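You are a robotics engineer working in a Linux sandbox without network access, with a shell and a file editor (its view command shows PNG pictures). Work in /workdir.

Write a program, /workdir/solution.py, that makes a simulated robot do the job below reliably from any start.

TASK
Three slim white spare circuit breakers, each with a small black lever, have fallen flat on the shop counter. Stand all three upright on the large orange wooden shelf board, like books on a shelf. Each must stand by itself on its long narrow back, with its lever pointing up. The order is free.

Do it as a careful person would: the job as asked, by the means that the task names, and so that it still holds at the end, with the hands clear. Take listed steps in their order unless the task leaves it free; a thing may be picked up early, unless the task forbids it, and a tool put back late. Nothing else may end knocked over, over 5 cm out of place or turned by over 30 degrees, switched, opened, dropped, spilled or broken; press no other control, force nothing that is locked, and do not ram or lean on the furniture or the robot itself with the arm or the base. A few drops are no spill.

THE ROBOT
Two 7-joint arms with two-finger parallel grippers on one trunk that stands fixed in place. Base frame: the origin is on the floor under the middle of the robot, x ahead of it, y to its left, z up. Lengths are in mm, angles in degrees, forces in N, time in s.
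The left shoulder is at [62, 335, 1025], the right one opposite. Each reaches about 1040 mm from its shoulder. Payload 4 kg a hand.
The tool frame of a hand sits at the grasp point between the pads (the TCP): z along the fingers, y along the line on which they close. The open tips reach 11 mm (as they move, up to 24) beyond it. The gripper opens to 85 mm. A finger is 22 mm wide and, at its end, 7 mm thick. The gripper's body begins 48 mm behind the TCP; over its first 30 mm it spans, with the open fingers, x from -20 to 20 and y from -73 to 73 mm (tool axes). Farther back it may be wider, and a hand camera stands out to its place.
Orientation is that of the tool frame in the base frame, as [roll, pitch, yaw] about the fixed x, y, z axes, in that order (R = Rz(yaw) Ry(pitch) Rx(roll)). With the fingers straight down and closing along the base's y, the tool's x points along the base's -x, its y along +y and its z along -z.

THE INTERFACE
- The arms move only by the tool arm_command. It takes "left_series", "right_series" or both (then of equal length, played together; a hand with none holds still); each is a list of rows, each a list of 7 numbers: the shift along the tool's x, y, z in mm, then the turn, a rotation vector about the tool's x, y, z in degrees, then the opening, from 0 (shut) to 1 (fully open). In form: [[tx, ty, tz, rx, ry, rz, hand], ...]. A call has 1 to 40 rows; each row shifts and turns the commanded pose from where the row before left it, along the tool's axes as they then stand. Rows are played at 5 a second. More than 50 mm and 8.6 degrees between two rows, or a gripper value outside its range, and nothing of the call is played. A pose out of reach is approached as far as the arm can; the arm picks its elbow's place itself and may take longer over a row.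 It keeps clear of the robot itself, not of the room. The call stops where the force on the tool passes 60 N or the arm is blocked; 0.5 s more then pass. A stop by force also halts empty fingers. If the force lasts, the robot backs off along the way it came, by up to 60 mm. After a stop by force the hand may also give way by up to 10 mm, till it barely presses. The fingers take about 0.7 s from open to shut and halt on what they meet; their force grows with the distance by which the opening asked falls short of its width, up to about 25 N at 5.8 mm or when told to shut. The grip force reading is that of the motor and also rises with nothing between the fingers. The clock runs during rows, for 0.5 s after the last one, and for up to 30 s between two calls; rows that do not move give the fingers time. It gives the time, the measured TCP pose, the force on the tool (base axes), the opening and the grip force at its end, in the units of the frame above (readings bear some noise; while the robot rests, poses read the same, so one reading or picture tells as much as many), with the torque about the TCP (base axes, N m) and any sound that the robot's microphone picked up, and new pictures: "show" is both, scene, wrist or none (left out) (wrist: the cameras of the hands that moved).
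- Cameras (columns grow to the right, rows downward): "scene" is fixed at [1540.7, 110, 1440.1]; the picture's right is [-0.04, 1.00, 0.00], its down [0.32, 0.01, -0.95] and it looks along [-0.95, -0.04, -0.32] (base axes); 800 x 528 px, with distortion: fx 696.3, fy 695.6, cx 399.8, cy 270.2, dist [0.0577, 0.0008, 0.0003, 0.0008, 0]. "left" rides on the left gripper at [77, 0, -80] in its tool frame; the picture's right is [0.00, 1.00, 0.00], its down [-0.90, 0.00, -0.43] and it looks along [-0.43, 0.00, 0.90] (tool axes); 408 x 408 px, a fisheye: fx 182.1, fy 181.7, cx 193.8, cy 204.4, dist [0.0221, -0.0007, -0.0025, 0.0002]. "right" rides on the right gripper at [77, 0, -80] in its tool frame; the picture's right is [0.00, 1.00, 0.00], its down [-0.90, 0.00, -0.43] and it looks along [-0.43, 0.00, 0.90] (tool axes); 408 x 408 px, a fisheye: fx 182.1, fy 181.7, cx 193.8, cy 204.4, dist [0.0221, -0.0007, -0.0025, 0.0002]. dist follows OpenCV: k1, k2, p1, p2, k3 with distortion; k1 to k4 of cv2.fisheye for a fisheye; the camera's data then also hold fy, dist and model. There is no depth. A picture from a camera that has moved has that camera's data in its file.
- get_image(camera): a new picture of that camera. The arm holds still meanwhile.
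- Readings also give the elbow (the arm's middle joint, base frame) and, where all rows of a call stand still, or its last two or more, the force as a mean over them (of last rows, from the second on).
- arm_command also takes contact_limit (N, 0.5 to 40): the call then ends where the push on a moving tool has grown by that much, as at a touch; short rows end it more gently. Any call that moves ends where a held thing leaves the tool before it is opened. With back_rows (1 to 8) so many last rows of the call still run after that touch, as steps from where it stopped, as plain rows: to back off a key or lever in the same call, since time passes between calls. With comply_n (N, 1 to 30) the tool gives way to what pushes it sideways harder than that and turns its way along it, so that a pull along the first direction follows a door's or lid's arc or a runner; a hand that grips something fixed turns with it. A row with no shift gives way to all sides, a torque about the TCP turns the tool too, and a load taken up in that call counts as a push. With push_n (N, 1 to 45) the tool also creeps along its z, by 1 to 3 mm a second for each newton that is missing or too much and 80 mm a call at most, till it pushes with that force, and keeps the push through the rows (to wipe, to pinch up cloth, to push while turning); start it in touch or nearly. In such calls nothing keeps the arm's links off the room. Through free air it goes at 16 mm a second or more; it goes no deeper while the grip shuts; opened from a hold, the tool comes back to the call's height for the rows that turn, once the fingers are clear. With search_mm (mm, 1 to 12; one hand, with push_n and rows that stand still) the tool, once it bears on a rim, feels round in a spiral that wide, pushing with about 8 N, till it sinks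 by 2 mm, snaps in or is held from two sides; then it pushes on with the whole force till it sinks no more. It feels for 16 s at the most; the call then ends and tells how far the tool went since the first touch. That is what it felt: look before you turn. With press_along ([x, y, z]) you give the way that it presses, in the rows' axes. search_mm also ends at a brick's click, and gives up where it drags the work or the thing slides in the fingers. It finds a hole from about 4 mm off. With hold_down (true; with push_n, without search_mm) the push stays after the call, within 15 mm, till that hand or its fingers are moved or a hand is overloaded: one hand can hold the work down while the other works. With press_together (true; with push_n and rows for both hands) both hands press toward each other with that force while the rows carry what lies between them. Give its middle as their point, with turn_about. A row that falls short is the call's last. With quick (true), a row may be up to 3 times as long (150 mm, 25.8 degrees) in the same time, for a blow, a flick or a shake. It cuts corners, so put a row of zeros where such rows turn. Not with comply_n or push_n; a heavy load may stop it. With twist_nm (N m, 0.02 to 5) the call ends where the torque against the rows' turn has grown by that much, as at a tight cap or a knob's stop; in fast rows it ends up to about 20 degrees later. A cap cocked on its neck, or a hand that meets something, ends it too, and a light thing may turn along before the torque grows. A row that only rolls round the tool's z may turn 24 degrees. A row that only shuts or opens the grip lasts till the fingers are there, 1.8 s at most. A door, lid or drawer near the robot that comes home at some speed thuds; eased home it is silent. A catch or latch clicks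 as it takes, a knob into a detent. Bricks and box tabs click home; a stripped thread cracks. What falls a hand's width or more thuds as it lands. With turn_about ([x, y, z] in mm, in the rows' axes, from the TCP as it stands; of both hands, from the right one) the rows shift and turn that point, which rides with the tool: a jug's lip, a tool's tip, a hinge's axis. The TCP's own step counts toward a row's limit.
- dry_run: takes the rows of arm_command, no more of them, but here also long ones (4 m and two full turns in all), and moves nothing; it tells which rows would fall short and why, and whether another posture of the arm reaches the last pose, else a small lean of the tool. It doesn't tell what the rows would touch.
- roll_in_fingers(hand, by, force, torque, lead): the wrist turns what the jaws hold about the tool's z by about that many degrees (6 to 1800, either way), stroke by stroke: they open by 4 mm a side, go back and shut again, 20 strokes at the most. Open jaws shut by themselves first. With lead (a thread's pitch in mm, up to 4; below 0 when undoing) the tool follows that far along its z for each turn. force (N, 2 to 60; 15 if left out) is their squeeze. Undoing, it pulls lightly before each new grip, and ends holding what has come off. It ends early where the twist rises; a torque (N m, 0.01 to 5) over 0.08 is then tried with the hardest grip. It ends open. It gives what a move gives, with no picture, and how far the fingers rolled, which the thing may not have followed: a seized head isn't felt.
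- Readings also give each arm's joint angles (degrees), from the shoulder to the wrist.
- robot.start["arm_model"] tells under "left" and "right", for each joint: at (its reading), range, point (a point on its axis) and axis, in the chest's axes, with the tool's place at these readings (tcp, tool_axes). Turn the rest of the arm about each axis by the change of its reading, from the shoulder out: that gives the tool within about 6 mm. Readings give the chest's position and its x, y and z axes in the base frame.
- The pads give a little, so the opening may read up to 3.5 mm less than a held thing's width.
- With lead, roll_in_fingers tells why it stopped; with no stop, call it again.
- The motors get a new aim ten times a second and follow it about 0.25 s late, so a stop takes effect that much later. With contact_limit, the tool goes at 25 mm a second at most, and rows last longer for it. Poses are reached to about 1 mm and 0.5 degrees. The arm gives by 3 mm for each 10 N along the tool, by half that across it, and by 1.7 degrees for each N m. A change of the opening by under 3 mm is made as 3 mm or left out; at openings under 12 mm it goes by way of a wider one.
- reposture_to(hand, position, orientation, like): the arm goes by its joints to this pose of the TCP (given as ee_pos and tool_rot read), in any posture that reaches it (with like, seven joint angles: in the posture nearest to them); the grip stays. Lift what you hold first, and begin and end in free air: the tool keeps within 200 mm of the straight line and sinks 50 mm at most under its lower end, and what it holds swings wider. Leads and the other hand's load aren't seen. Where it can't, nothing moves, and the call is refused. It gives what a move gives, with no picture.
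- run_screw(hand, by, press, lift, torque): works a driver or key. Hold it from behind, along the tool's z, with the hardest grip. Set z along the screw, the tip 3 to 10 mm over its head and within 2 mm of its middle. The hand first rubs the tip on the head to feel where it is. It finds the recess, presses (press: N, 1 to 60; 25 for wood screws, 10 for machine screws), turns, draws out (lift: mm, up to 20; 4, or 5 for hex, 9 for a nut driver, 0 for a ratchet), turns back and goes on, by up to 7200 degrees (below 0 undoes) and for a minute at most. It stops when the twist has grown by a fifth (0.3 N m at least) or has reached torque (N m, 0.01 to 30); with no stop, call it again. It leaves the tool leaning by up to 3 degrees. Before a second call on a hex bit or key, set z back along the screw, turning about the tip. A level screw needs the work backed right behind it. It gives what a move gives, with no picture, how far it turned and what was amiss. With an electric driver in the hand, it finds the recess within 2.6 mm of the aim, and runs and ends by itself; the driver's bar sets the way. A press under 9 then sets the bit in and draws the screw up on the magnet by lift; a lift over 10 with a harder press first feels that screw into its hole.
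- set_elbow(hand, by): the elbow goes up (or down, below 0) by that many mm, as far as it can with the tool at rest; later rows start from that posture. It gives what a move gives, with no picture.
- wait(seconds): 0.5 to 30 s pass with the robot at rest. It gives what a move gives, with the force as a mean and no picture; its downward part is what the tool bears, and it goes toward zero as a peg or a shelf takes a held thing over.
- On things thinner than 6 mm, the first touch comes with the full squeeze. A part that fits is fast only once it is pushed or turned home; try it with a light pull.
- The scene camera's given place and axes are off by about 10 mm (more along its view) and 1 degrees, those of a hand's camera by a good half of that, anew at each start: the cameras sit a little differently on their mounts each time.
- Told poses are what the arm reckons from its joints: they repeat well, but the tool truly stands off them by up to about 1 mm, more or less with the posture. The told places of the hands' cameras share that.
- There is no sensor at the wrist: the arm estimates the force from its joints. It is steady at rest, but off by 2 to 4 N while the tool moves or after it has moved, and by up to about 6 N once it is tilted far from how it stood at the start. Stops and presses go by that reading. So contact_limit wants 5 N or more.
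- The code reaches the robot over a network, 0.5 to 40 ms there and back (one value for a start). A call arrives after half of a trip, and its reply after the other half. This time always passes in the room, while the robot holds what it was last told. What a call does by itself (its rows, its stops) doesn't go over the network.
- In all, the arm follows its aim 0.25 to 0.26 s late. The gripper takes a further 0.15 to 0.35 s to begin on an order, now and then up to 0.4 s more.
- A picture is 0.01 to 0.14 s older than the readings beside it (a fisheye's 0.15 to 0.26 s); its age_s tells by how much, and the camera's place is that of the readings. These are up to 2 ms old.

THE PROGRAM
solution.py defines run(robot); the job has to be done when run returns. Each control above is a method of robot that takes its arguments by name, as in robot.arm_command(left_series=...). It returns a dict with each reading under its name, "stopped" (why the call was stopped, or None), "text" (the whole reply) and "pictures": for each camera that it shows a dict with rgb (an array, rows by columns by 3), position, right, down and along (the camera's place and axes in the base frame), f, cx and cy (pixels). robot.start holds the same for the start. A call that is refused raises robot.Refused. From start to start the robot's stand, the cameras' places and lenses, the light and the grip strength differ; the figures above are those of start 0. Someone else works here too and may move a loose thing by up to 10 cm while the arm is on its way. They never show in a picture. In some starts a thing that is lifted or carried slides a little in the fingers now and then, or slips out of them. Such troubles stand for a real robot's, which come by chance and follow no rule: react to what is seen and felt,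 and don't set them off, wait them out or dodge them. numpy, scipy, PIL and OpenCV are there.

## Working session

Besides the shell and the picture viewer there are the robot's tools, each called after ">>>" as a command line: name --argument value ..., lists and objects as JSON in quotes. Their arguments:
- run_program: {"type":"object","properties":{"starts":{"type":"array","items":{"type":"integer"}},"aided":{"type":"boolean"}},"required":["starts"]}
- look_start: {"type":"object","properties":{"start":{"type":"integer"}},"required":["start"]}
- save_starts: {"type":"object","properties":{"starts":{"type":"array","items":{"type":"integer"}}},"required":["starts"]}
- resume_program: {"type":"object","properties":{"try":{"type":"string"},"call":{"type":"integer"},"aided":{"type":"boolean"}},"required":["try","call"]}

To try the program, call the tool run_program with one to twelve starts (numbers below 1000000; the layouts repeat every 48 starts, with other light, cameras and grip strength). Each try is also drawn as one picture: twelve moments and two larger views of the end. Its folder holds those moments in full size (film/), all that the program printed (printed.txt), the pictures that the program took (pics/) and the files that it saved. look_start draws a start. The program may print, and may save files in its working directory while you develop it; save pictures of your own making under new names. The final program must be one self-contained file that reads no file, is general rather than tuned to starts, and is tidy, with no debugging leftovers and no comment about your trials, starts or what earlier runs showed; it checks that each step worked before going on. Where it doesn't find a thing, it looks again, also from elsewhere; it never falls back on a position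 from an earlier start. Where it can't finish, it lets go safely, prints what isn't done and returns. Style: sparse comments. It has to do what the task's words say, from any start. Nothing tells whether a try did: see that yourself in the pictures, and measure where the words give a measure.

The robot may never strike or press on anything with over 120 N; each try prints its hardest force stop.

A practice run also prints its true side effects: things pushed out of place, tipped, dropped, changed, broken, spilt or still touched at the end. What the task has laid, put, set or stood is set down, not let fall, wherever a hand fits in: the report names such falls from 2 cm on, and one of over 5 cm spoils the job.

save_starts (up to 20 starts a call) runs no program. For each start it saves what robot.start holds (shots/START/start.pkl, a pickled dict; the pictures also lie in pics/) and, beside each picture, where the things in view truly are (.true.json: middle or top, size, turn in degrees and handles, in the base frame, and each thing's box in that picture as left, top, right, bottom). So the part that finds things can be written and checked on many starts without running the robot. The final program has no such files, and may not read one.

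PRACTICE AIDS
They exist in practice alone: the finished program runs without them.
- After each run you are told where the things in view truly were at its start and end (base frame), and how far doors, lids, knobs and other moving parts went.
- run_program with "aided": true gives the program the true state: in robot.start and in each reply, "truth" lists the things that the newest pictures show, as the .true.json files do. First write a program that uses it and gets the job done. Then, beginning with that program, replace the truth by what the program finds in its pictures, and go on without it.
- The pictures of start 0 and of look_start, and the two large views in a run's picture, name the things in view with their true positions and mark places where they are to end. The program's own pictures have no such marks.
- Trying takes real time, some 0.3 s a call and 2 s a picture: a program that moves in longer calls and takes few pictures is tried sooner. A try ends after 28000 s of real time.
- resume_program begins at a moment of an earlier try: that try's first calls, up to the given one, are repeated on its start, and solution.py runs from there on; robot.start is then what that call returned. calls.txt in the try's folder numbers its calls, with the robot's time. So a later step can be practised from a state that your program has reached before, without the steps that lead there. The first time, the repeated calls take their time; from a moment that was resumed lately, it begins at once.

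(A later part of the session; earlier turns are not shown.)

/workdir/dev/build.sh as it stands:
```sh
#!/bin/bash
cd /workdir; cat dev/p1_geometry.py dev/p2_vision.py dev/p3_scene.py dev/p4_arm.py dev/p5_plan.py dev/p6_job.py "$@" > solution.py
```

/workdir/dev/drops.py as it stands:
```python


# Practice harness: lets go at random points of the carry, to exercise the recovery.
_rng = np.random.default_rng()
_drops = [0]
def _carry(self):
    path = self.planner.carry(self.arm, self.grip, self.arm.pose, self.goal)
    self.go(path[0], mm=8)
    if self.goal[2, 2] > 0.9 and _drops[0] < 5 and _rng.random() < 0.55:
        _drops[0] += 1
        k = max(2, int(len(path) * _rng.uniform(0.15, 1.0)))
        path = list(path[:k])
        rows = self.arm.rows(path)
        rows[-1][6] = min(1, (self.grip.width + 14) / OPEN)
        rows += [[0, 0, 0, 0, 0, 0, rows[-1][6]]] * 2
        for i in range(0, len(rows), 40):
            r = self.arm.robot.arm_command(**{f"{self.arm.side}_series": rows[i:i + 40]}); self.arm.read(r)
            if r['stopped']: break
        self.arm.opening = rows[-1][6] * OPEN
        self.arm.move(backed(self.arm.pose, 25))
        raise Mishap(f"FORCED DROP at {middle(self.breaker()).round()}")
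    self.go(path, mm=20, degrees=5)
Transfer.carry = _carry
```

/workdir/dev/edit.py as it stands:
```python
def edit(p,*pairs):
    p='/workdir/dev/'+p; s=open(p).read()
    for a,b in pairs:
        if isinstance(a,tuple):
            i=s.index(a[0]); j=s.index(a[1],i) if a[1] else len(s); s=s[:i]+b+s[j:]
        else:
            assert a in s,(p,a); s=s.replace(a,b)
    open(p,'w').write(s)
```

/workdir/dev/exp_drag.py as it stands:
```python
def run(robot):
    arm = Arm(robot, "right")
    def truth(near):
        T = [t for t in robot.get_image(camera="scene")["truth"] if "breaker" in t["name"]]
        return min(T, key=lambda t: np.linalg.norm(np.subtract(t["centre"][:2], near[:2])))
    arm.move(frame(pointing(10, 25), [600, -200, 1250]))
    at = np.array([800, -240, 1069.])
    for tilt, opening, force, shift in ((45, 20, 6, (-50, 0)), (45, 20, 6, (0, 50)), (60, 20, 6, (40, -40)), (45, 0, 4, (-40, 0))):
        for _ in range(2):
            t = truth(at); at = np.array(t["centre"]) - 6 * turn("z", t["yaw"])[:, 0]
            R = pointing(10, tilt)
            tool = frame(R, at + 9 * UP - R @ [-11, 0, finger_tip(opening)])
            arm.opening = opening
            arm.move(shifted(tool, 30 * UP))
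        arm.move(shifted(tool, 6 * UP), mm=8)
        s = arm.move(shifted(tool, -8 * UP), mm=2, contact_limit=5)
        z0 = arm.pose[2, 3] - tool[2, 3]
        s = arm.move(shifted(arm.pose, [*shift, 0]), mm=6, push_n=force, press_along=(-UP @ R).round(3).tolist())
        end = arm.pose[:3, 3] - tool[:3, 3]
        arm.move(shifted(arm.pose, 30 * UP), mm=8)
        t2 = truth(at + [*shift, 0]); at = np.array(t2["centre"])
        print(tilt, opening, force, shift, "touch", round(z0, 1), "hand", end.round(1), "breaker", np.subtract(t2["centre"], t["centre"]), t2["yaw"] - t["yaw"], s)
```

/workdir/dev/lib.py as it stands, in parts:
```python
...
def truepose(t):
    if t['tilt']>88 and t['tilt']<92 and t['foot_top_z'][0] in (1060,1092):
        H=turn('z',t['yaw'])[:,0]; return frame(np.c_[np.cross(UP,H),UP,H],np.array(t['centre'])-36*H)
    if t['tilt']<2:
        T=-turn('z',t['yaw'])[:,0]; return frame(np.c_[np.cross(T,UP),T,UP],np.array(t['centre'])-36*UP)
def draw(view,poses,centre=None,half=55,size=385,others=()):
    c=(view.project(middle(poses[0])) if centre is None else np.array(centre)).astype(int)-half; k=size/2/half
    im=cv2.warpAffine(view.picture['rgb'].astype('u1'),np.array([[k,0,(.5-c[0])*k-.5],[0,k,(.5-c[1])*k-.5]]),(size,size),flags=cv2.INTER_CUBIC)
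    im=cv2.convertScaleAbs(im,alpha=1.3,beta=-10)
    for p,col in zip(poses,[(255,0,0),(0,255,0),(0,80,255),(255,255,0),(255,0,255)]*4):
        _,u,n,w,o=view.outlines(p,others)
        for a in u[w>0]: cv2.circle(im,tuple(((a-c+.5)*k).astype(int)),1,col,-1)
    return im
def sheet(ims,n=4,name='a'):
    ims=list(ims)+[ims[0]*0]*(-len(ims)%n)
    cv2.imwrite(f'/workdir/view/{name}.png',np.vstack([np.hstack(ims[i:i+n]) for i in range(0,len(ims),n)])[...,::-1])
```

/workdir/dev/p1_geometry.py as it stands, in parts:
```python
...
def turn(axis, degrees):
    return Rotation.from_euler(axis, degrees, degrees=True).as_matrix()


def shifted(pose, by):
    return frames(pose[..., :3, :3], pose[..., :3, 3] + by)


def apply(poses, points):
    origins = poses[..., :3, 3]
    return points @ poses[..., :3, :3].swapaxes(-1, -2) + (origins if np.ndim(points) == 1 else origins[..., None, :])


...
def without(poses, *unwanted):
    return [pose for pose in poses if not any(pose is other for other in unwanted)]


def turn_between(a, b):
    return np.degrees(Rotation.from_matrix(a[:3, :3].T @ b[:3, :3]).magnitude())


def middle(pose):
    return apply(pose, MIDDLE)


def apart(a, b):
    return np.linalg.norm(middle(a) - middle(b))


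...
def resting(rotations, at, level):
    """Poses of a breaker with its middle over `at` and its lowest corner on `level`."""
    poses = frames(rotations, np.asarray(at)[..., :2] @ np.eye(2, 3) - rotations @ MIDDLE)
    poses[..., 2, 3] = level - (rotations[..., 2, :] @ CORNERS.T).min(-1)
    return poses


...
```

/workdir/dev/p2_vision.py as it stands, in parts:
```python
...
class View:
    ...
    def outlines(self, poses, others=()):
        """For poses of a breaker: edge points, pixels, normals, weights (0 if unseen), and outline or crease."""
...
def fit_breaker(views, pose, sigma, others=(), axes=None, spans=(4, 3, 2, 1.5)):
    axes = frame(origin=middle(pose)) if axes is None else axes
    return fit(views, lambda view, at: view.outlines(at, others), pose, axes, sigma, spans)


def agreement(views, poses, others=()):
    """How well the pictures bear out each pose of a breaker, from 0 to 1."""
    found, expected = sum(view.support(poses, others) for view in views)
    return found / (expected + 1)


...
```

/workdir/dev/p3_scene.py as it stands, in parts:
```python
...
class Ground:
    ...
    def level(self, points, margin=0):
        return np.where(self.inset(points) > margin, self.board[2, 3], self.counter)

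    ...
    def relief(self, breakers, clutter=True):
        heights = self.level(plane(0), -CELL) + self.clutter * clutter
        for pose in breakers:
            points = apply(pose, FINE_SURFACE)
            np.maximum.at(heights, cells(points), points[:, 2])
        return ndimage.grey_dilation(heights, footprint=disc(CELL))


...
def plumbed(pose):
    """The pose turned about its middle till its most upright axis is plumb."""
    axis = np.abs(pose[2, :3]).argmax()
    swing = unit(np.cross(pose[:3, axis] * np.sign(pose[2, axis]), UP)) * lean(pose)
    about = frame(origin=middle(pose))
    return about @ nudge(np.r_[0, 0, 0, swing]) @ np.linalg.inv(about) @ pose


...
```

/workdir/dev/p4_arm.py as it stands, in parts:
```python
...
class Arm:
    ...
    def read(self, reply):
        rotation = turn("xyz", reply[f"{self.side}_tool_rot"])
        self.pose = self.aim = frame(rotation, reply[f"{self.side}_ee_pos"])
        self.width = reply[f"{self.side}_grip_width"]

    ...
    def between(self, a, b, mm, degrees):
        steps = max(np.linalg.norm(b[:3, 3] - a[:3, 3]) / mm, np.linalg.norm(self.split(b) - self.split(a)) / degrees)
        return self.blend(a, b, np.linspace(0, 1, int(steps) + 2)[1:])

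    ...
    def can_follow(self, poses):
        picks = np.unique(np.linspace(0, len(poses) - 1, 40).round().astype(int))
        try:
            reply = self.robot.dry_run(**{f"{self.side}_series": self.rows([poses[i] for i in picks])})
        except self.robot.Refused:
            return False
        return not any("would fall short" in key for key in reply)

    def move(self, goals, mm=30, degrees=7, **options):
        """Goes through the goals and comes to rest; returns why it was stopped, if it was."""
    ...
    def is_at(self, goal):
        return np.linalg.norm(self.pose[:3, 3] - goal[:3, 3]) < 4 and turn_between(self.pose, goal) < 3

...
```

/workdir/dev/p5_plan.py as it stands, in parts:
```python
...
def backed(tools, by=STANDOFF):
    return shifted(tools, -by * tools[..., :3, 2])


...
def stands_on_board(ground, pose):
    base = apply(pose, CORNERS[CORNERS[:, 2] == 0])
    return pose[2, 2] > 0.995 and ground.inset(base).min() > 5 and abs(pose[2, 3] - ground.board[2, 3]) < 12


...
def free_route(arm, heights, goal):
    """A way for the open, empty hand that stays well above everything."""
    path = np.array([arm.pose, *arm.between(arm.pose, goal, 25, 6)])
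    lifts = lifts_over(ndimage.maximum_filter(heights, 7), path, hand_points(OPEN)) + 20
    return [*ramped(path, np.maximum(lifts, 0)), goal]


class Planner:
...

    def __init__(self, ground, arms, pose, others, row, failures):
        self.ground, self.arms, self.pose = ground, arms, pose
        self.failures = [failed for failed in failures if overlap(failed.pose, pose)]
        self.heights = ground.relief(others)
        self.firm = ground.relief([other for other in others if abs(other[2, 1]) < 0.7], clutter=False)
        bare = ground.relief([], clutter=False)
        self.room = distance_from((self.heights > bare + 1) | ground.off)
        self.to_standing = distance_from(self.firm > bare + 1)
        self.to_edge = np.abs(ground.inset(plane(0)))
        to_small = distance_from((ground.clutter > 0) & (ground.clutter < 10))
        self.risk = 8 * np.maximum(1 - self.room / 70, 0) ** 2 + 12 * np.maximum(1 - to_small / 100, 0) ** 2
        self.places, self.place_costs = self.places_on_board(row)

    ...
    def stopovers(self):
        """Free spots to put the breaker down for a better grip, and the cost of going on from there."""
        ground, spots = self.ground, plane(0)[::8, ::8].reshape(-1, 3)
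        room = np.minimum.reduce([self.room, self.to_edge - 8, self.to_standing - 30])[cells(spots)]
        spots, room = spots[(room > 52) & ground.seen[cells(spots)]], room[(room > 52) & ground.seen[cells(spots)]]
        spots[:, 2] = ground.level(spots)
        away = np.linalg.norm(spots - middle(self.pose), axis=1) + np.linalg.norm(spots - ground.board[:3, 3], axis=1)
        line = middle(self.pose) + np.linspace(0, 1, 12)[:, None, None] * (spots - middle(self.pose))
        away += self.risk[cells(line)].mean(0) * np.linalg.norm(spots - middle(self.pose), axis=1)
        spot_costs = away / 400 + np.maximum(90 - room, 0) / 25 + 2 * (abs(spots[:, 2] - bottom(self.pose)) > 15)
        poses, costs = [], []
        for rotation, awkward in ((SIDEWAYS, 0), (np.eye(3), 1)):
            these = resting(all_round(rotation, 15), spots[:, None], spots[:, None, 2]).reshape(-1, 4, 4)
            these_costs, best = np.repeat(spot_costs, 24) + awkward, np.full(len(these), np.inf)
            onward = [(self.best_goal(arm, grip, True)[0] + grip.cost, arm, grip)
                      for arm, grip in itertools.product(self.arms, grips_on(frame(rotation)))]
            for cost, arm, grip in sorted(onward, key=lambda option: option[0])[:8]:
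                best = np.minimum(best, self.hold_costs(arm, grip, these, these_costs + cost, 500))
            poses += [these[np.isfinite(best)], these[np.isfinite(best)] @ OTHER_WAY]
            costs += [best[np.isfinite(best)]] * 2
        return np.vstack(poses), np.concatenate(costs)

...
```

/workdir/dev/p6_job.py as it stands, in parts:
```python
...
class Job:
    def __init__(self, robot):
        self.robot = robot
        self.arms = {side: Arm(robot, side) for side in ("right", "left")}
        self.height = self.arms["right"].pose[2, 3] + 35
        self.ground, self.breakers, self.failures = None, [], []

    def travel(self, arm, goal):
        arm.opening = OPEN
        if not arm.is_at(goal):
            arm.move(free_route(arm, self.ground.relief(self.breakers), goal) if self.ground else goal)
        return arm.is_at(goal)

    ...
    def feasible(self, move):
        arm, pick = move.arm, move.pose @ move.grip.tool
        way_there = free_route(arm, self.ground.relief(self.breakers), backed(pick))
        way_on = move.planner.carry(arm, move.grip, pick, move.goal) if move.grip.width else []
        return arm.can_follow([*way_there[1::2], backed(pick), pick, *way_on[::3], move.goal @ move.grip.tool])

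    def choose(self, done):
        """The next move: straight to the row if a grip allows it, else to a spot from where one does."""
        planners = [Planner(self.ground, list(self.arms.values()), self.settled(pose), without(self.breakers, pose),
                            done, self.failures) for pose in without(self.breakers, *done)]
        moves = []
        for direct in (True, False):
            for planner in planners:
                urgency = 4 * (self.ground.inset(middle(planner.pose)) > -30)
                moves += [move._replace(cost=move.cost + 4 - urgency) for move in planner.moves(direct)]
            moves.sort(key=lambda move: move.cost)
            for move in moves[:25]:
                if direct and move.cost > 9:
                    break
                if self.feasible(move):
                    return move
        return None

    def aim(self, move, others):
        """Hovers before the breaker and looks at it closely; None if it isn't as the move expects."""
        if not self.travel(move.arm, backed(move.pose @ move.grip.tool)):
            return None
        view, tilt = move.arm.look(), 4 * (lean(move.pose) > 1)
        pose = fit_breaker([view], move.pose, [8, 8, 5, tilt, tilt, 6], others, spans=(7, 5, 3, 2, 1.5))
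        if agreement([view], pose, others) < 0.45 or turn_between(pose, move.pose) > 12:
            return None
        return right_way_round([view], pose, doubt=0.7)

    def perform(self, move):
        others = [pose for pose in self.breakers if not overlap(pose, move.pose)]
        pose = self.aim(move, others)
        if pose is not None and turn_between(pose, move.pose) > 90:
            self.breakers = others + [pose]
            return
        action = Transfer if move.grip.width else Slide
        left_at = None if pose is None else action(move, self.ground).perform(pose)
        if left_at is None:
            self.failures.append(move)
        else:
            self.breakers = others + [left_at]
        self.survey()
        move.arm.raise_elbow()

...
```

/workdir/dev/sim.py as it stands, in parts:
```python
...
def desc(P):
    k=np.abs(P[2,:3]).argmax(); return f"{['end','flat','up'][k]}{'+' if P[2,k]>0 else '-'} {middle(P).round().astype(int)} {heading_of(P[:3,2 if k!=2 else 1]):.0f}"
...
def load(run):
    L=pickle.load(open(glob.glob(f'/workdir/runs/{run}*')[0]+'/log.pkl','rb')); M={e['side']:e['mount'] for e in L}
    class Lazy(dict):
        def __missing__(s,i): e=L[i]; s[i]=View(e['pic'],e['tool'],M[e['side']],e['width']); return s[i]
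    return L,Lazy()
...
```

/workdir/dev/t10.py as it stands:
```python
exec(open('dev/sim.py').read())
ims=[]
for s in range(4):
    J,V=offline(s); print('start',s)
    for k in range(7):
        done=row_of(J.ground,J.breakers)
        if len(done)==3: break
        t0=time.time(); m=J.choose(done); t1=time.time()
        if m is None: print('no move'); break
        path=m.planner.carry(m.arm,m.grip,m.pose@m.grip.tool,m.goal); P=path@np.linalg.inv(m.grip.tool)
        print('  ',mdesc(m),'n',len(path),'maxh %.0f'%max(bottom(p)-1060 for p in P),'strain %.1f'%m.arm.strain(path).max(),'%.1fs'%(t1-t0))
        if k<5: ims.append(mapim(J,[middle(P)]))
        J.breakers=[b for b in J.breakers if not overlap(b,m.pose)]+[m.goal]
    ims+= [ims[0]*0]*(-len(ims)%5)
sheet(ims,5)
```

```bash
cd /workdir && cat dev/lib.py | head -40; cat > dev/t19.py <<'EOF'
exec(open('dev/sim.py').read())
L,V=load('013_start22')
i=47; v=V[i]; B=L[i-1]['breakers']; P=min(B,key=lambda p:middle(p)[2]); O=without(B,P)
Q=fit_breaker([v],P,[8,8,5,0,0,6],O,spans=(7,5,3,2,1.5)); print(desc(P),desc(Q),agreement([v],P,O),agreement([v],Q,O),turn_between(P,Q))
T=truepose(min([t for t in L[i]['truth'] if 'breaker' in t['name']],key=lambda t:t['centre'][2])); print(agreement([v],T,O))
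im=cv2.resize(v.picture['rgb'],None,fx=3,fy=3,interpolation=cv2.INTER_CUBIC)
for R,c in ((P,(255,0,0)),(Q,(0,255,0))):
    _,px,_,w,_=v.outlines(R,O)
    for p in px[w>0]: cv2.circle(im,tuple(((p+.5)*3).astype(int)),1,c,-1)
sheet([im[300:1100,200:1000]],1)
EOF
python dev/t19.py
```

```text
import pickle,glob,sys,time
exec(open('/workdir/dev/p1_geometry.py').read()); exec(open('/workdir/dev/p2_vision.py').read())
np.set_printoptions(precision=2,suppress=True,linewidth=170)
CAMERA_IN_TOOL = ([[0, -0.9025, -0.4305], [1, 0, 0], [0, -0.4305, 0.9025]], [77, 0, -80])
TOLD=frame(Rotation.from_matrix(CAMERA_IN_TOOL[0]).as_matrix(),CAMERA_IN_TOOL[1])
def mvec(m): return np.r_[m[:3,3]-TOLD[:3,3],Rotation.from_matrix(TOLD[:3,:3].T@m[:3,:3]).as_rotvec(degrees=True)]
def truepose(t):
    if t['tilt']>88 and t['tilt']<92 and t['foot_top_z'][0] in (1060,1092):
        H=turn('z',t['yaw'])[:,0]; return frame(np.c_[np.cross(UP,H),UP,H],np.array(t['centre'])-36*H)
    if t['tilt']<2:
        T=-turn('z',t['yaw'])[:,0]; return frame(np.c_[np.cross(T,UP),T,UP],np.array(t['centre'])-36*UP)
def draw(view,poses,centre=None,half=55,size=385,others=()):
    c=(view.project(middle(poses[0])) if centre is None else np.array(centre)).astype(int)-half; k=size/2/half
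    im=cv2.warpAffine(view.picture['rgb'].astype('u1'),np.array([[k,0,(.5-c[0])*k-.5],[0,k,(.5-c[1])*k-.5]]),(size,size),flags=cv2.INTER_CUBIC)
    im=cv2.convertScaleAbs(im,alpha=1.3,beta=-10)
    for p,col in zip(poses,[(255,0,0),(0,255,0),(0,80,255),(255,255,0),(255,0,255)]*4):
        _,u,n,w,o=view.outlines(p,others)
        for a in u[w>0]: cv2.circle(im,tuple(((a-c+.5)*k).astype(int)),1,col,-1)
    return im
def sheet(ims,n=4,name='a'):
    ims=list(ims)+[ims[0]*0]*(-len(ims)%n)
    cv2.imwrite(f'/workdir/view/{name}.png',np.vstack([np.hstack(ims[i:i+n]) for i in range(0,len(ims),n)])[...,::-1])
flat+ [ 787 -120 1071] -120 flat+ [ 788 -121 1070] -121 0.3880177959872517 0.435038906649207 0.6102884022649229
0.41289443550336113
```

View /workdir/view/a.png

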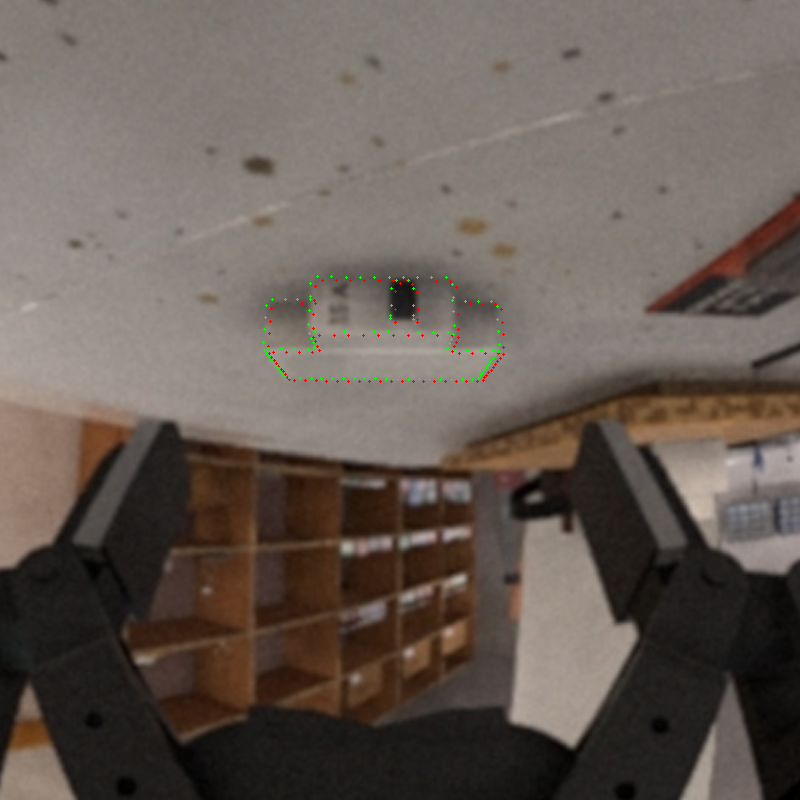

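```bash
cd /workdir && cat > dev/t20.py <<'EOF'
exec(open('dev/sim.py').read())
import re,os
rng=np.random.default_rng(0); good=[]; bad=[]
for d in sorted(glob.glob('runs/013*')):
    if not os.path.exists(d+'/log.pkl'): continue
    L,V=load(d[5:])
    for n in re.findall(r'AIM #(\d+)',open(d+'/log.txt').read()):
        i=int(n)-1; v=V[i]; T=[truepose(t) for t in L[i]['truth'] if 'breaker' in t['name']]; T=[t for t in T if t is not None]
        if not T: continue
        at=apply(v.tool,np.array([0,0,70.])); P=min(T,key=lambda p:np.linalg.norm(middle(p)-at)); O=without(T,P)
        if np.linalg.norm(middle(P)-at)>45: continue
        f=lambda p: fit_breaker([v],p,[8,8,5,0,0,6],O,spans=(7,5,3,2,1.5))
        good.append(agreement([v],f(P),O))
        for k in range(12):
            Q=f(shifted(P,turn('z',rng.uniform(0,360))[:,0]*rng.uniform(10,100)))
            if apart(P,Q)>4: bad.append((agreement([v],Q,O),apart(P,Q)))
print(len(good),np.sort(good)[:14]); bad=np.array(sorted(bad,reverse=True)); print(len(bad),bad[:12].T, [(t,(bad[:,0]>t).mean().round(3)) for t in (.3,.35,.38,.4,.45)])
EOF
python dev/t20.py
```

```text
84 [0.25 0.28 0.29 0.29 0.3  0.33 0.34 0.34 0.35 0.37 0.39 0.44 0.49 0.5 ]
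999 [[ 0.46  0.46  0.45  0.44  0.43  0.43  0.43  0.41  0.41  0.41  0.4   0.39]
 [ 6.21  8.56 95.83  9.47 17.11  6.94  8.45  5.67 15.61  5.61 10.43 16.45]] [(0.3, np.float64(0.123)), (0.35, np.float64(0.042)), (0.38, np.float64(0.02)), (0.4, np.float64(0.011)), (0.45, np.float64(0.003))]
```

```bash
cd /workdir && cat > dev/t20.py <<'EOF'
exec(open('dev/sim.py').read())
import re,os
ims=[]
for d in sorted(glob.glob('runs/013*')):
    if not os.path.exists(d+'/log.pkl'): continue
    L,V=load(d[5:])
    for n,res in re.findall(r'AIM #(\d+) (\w+)',open(d+'/log.txt').read()):
        i=int(n)-1; v=V[i]; T=[truepose(t) for t in L[i]['truth'] if 'breaker' in t['name']]; T=[t for t in T if t is not None]
        if not T: continue
        at=apply(v.tool,np.array([0,0,70.])); P=min(T,key=lambda p:np.linalg.norm(middle(p)-at)); O=without(T,P)
        Q=fit_breaker([v],P,[8,8,5,0,0,6],O,spans=(7,5,3,2,1.5)); a=agreement([v],Q,O)
        if a<0.52 or res=='none':
            print(d,n,res,'%.2f'%a,desc(P),np.linalg.norm(middle(P)-at).round()); ims.append(draw(v,[Q],half=80,size=280,others=O))
sheet(ims,6)
EOF
python dev/t20.py
```

```text
runs/013_start22 30 flat 0.33 flat+ [ 698 -237 1069] 85 19.0
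runs/013_start22 38 flat 0.51 flat+ [ 692 -241 1069] -105 31.0
runs/013_start22 48 none 0.44 flat+ [ 787 -121 1069] -120 32.0
runs/013_start23 12 none 0.64 flat+ [ 569 -193 1069] -91 40.0
runs/013_start23 16 none 0.55 flat+ [ 569 -193 1069] -91 40.0
runs/013_start23 52 flat 0.34 flat+ [ 737 -145 1069] -87 32.0
runs/013_start25 18 flat 0.29 flat+ [ 757 -167 1069] -79 31.0
runs/013_start26 14 none 0.77 flat+ [ 827 -202 1069] -91 72.0
runs/013_start26 32 flat 0.37 flat+ [ 738 -144 1069] -86 31.0
runs/013_start27 4 none 0.19 flat+ [ 657 -148 1069] -90 95.0
runs/013_start28 28 flat 0.28 flat+ [ 758 -168 1069] -79 29.0
runs/013_start29 16 none 0.50 flat+ [ 571 -192 1069] -90 32.0
runs/013_start29 20 flat 0.49 flat+ [ 571 -192 1069] -90 30.0
runs/013_start29 24 flat 0.30 flat+ [ 598 -178 1069] -15 27.0
runs/013_start29 44 flat 0.34 flat+ [ 738 -145 1069] -87 29.0
runs/013_start30 18 flat 0.29 flat+ [ 760 -168 1069] -79 30.0
runs/013_start30 28 flat 0.52 flat+ [ 715 -240 1069] -105 32.0
runs/013_start31 28 flat 0.35 flat+ [ 736 -143 1069] -85 31.0
runs/013_start32 18 flat 0.25 flat+ [ 759 -167 1069] -79 29.0
runs/013_start32 28 flat 0.39 flat+ [ 718 -245 1069] -179 27.0
```

View /workdir/view/a.png

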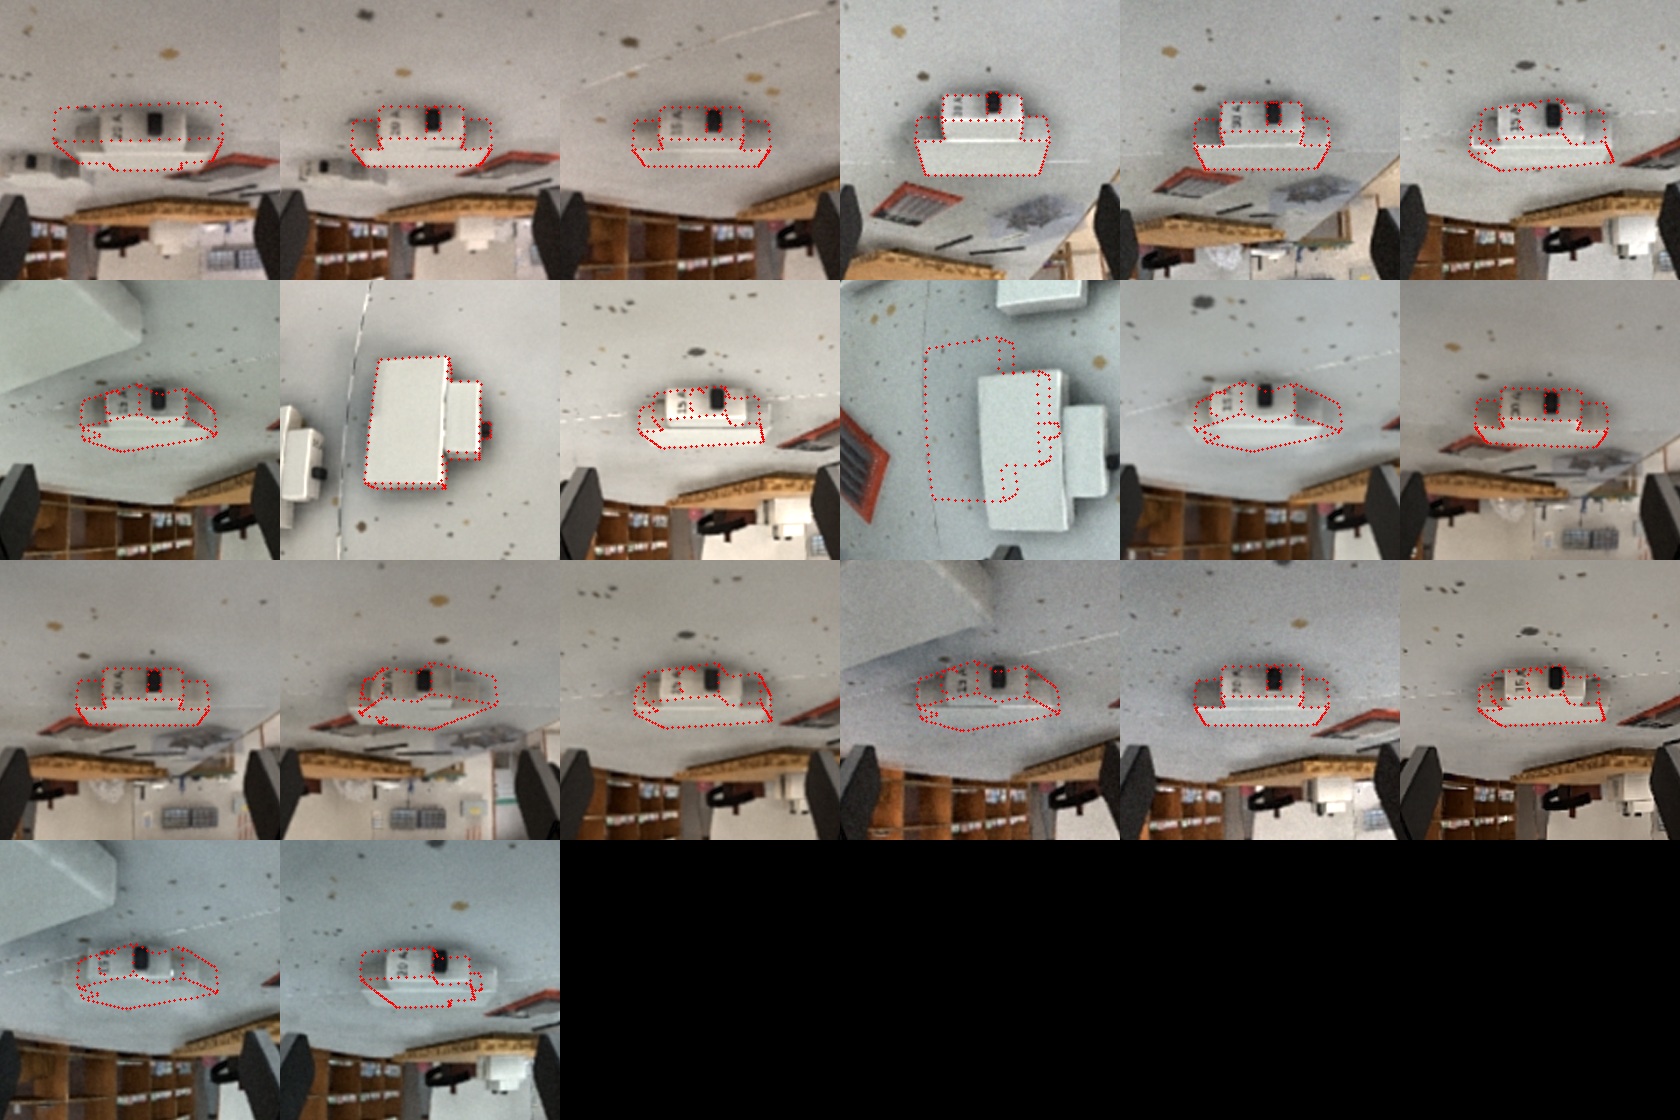

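```bash
cd /workdir && cat > /tmp/e.py <<'EOF'
exec(open('/workdir/dev/edit.py').read())
edit('p5_plan.py',
('''    def __init__(self, ground, arms, pose, others, row, failures):
        self.ground, self.arms, self.pose = ground, arms, pose
''','''    def __init__(self, ground, arms, pose, others, row, failures, dead_ends):
        self.ground, self.arms, self.pose, self.dead_ends = ground, arms, pose, [pose, *dead_ends]
'''),
('''            these_costs, best = np.repeat(spot_costs, 24) + awkward, np.full(len(these), np.inf)
''','''            these_costs, best = np.repeat(spot_costs, 24) + awkward, np.full(len(these), np.inf)
            for end in self.dead_ends:
                these_costs += 4 * ((apart(these, end) < 45) & (these[:, :3, 2] @ end[:3, 2] > 0.9))
'''))
edit('p1_geometry.py',('np.linalg.norm(middle(a) - middle(b))','np.linalg.norm(middle(a) - middle(b), axis=-1)'))
edit('p6_job.py',
('done, self.failures) for pose','done, self.failures, self.dead_ends) for pose'),
('''        self.ground, self.breakers, self.failures = None, [], []
''','''        self.ground, self.breakers = None, []
        self.failures, self.dead_ends = [], []
'''),
('''        if not arm.is_at(goal):
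            arm.move(free_route(arm, self.ground.relief(self.breakers), goal) if self.ground else goal)
''','''        for _ in range(2):
            if not arm.is_at(goal):
                arm.move(free_route(arm, self.ground.relief(self.breakers), goal) if self.ground else goal)
'''),
('''        way_there = free_route(arm, self.ground.relief(self.breakers), backed(pick))
''',''),
('''        return arm.can_follow([*way_there[1::2], backed(pick), pick, *way_on[::3], move.goal @ move.grip.tool])
''','''        way_there = arm.between(arm.pose, backed(pick), 80, 20)
        return arm.can_follow([*way_there, pick, *way_on[::3], move.goal @ move.grip.tool])
'''),
('pose, others) < 0.45 or','pose, others) < 0.4 or'),
('''            self.breakers = others + [left_at]
''','''            self.breakers = others + [resting(plumbed(left_at)[:3, :3], middle(left_at),
                                              self.ground.level(middle(left_at)))]
            if not stands_on_board(self.ground, move.goal):
                self.dead_ends.append(move.pose)
'''))
EOF
python /tmp/e.py && dev/build.sh && python dev/t10.py
```

```text
start 0
   8.8 right w65 q0.7 tilt 15>15 cam 0.3>0.3 | flat+ [ 650 -280 1069] -90 > flat+ [ 642 -216 1069] -105 n 7 maxh 18 strain 0.0 5.2s
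   5.5 right w44 q1.3 tilt 30>60 cam -0.5>0.9 | flat+ [ 642 -216 1069] -105 > up+ [ 756  256 1122] -130 n 52 maxh 51 strain 0.7 0.5s
   9.0 right w65 q0.8 tilt 30>30 cam 0.5>0.5 | flat+ [ 800 -240 1069] -90 > flat+ [ 666 -216 1069] -105 n 12 maxh 18 strain 0.2 2.6s
   5.3 right w44 q1.3 tilt 30>60 cam -0.5>0.9 | flat+ [ 666 -216 1069] -105 > up+ [ 735  232 1122] -130 n 52 maxh 53 strain 0.5 0.4s
   9.2 right w65 q0.9 tilt 45>45 cam 0.7>0.7 | flat+ [ 850 -100 1069] -90 > flat+ [ 666 -216 1069] -105 n 18 maxh 18 strain 0.2 1.3s
   5.3 right w44 q1.3 tilt 30>60 cam -0.5>0.9 | flat+ [ 666 -216 1069] -105 > up+ [ 714  207 1122] -130 n 52 maxh 50 strain 0.8 0.3s
start 1
   5.9 right w44 q1.3 tilt 30>60 cam -0.5>0.9 | flat+ [ 600 -230 1069] -90 > up+ [ 707  306 1122] -130 n 48 maxh 50 strain 0.4 0.4s
   8.9 right w65 q0.8 tilt 30>30 cam 0.5>0.5 | flat+ [ 750 -190 1069] -90 > flat+ [ 666 -168 1069] -105 n 9 maxh 18 strain 0.0 2.8s
   5.5 right w44 q1.3 tilt 30>60 cam -0.5>0.9 | flat+ [ 666 -168 1069] -105 > up+ [ 686  282 1122] -130 n 52 maxh 50 strain 0.2 0.4s
   9.1 right w65 q0.9 tilt 45>45 cam 0.7>0.7 | flat+ [ 800  -50 1069] -90 > flat+ [ 690 -144 1069] -105 n 13 maxh 18 strain 0.0 1.3s
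   5.4 right w44 q1.3 tilt 30>60 cam -0.5>0.9 | flat+ [ 690 -144 1069] -105 > up+ [ 666  257 1122] -130 n 52 maxh 50 strain 0.4 0.2s
start 2
   6.8 right w44 q1.1 tilt 15>75 cam -0.3>1.0 | flat+ [ 600 -330 1069] -90 > up+ [ 707  205 1122] -130 n 51 maxh 50 strain 1.2 0.5s
   8.7 right w65 q0.9 tilt 45>45 cam 0.7>0.7 | flat+ [ 800 -150 1069] -90 > flat+ [ 762 -168 1069] -120 n 14 maxh 19 strain 0.0 2.7s
   5.5 right w44 q1.3 tilt 45>45 cam -0.7>0.7 | flat+ [ 762 -168 1069] -120 > up+ [ 686  180 1122] -130 n 56 maxh 53 strain 0.2 0.3s
   8.7 right w65 q0.8 tilt 30>30 cam 0.5>0.5 | flat+ [ 750 -290 1069] -90 > flat+ [ 714 -240 1069] -105 n 8 maxh 18 strain 0.0 1.3s
   5.4 right w44 q1.3 tilt 45>45 cam -0.7>0.7 | flat+ [ 714 -240 1069] -105 > up+ [ 666  156 1122] -130 n 51 maxh 50 strain 0.6 0.2s
start 3
   6.6 right w44 q1.1 tilt 15>75 cam -0.3>1.0 | flat+ [ 600 -280 1069] -90 > up+ [ 707  256 1122] -130 n 51 maxh 50 strain 1.2 0.5s
   8.7 right w65 q0.8 tilt 30>30 cam 0.5>0.5 | flat+ [ 750 -240 1069] -90 > flat+ [ 666 -216 1069] -105 n 9 maxh 18 strain 0.0 2.7s
   5.3 right w44 q1.3 tilt 30>60 cam -0.5>0.9 | flat+ [ 666 -216 1069] -105 > up+ [ 686  232 1122] -130 n 52 maxh 50 strain 0.0 0.4s
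   8.8 right w65 q0.9 tilt 45>45 cam 0.7>0.7 | flat+ [ 800 -100 1069] -90 > flat+ [ 738 -144 1069] -105 n 8 maxh 18 strain 0.0 1.4s
   5.4 right w44 q1.3 tilt 45>45 cam -0.7>0.7 | flat+ [ 738 -144 1069] -105 > up+ [ 665  207 1122] -130 n 51 maxh 51 strain 0.5 0.2s
```

```bash
cd /workdir && rm -f runs/00*/log.pkl runs/010*/log.pkl && dev/build.sh dev/debug.py dev/drops.py
```

```text
(no output)
```

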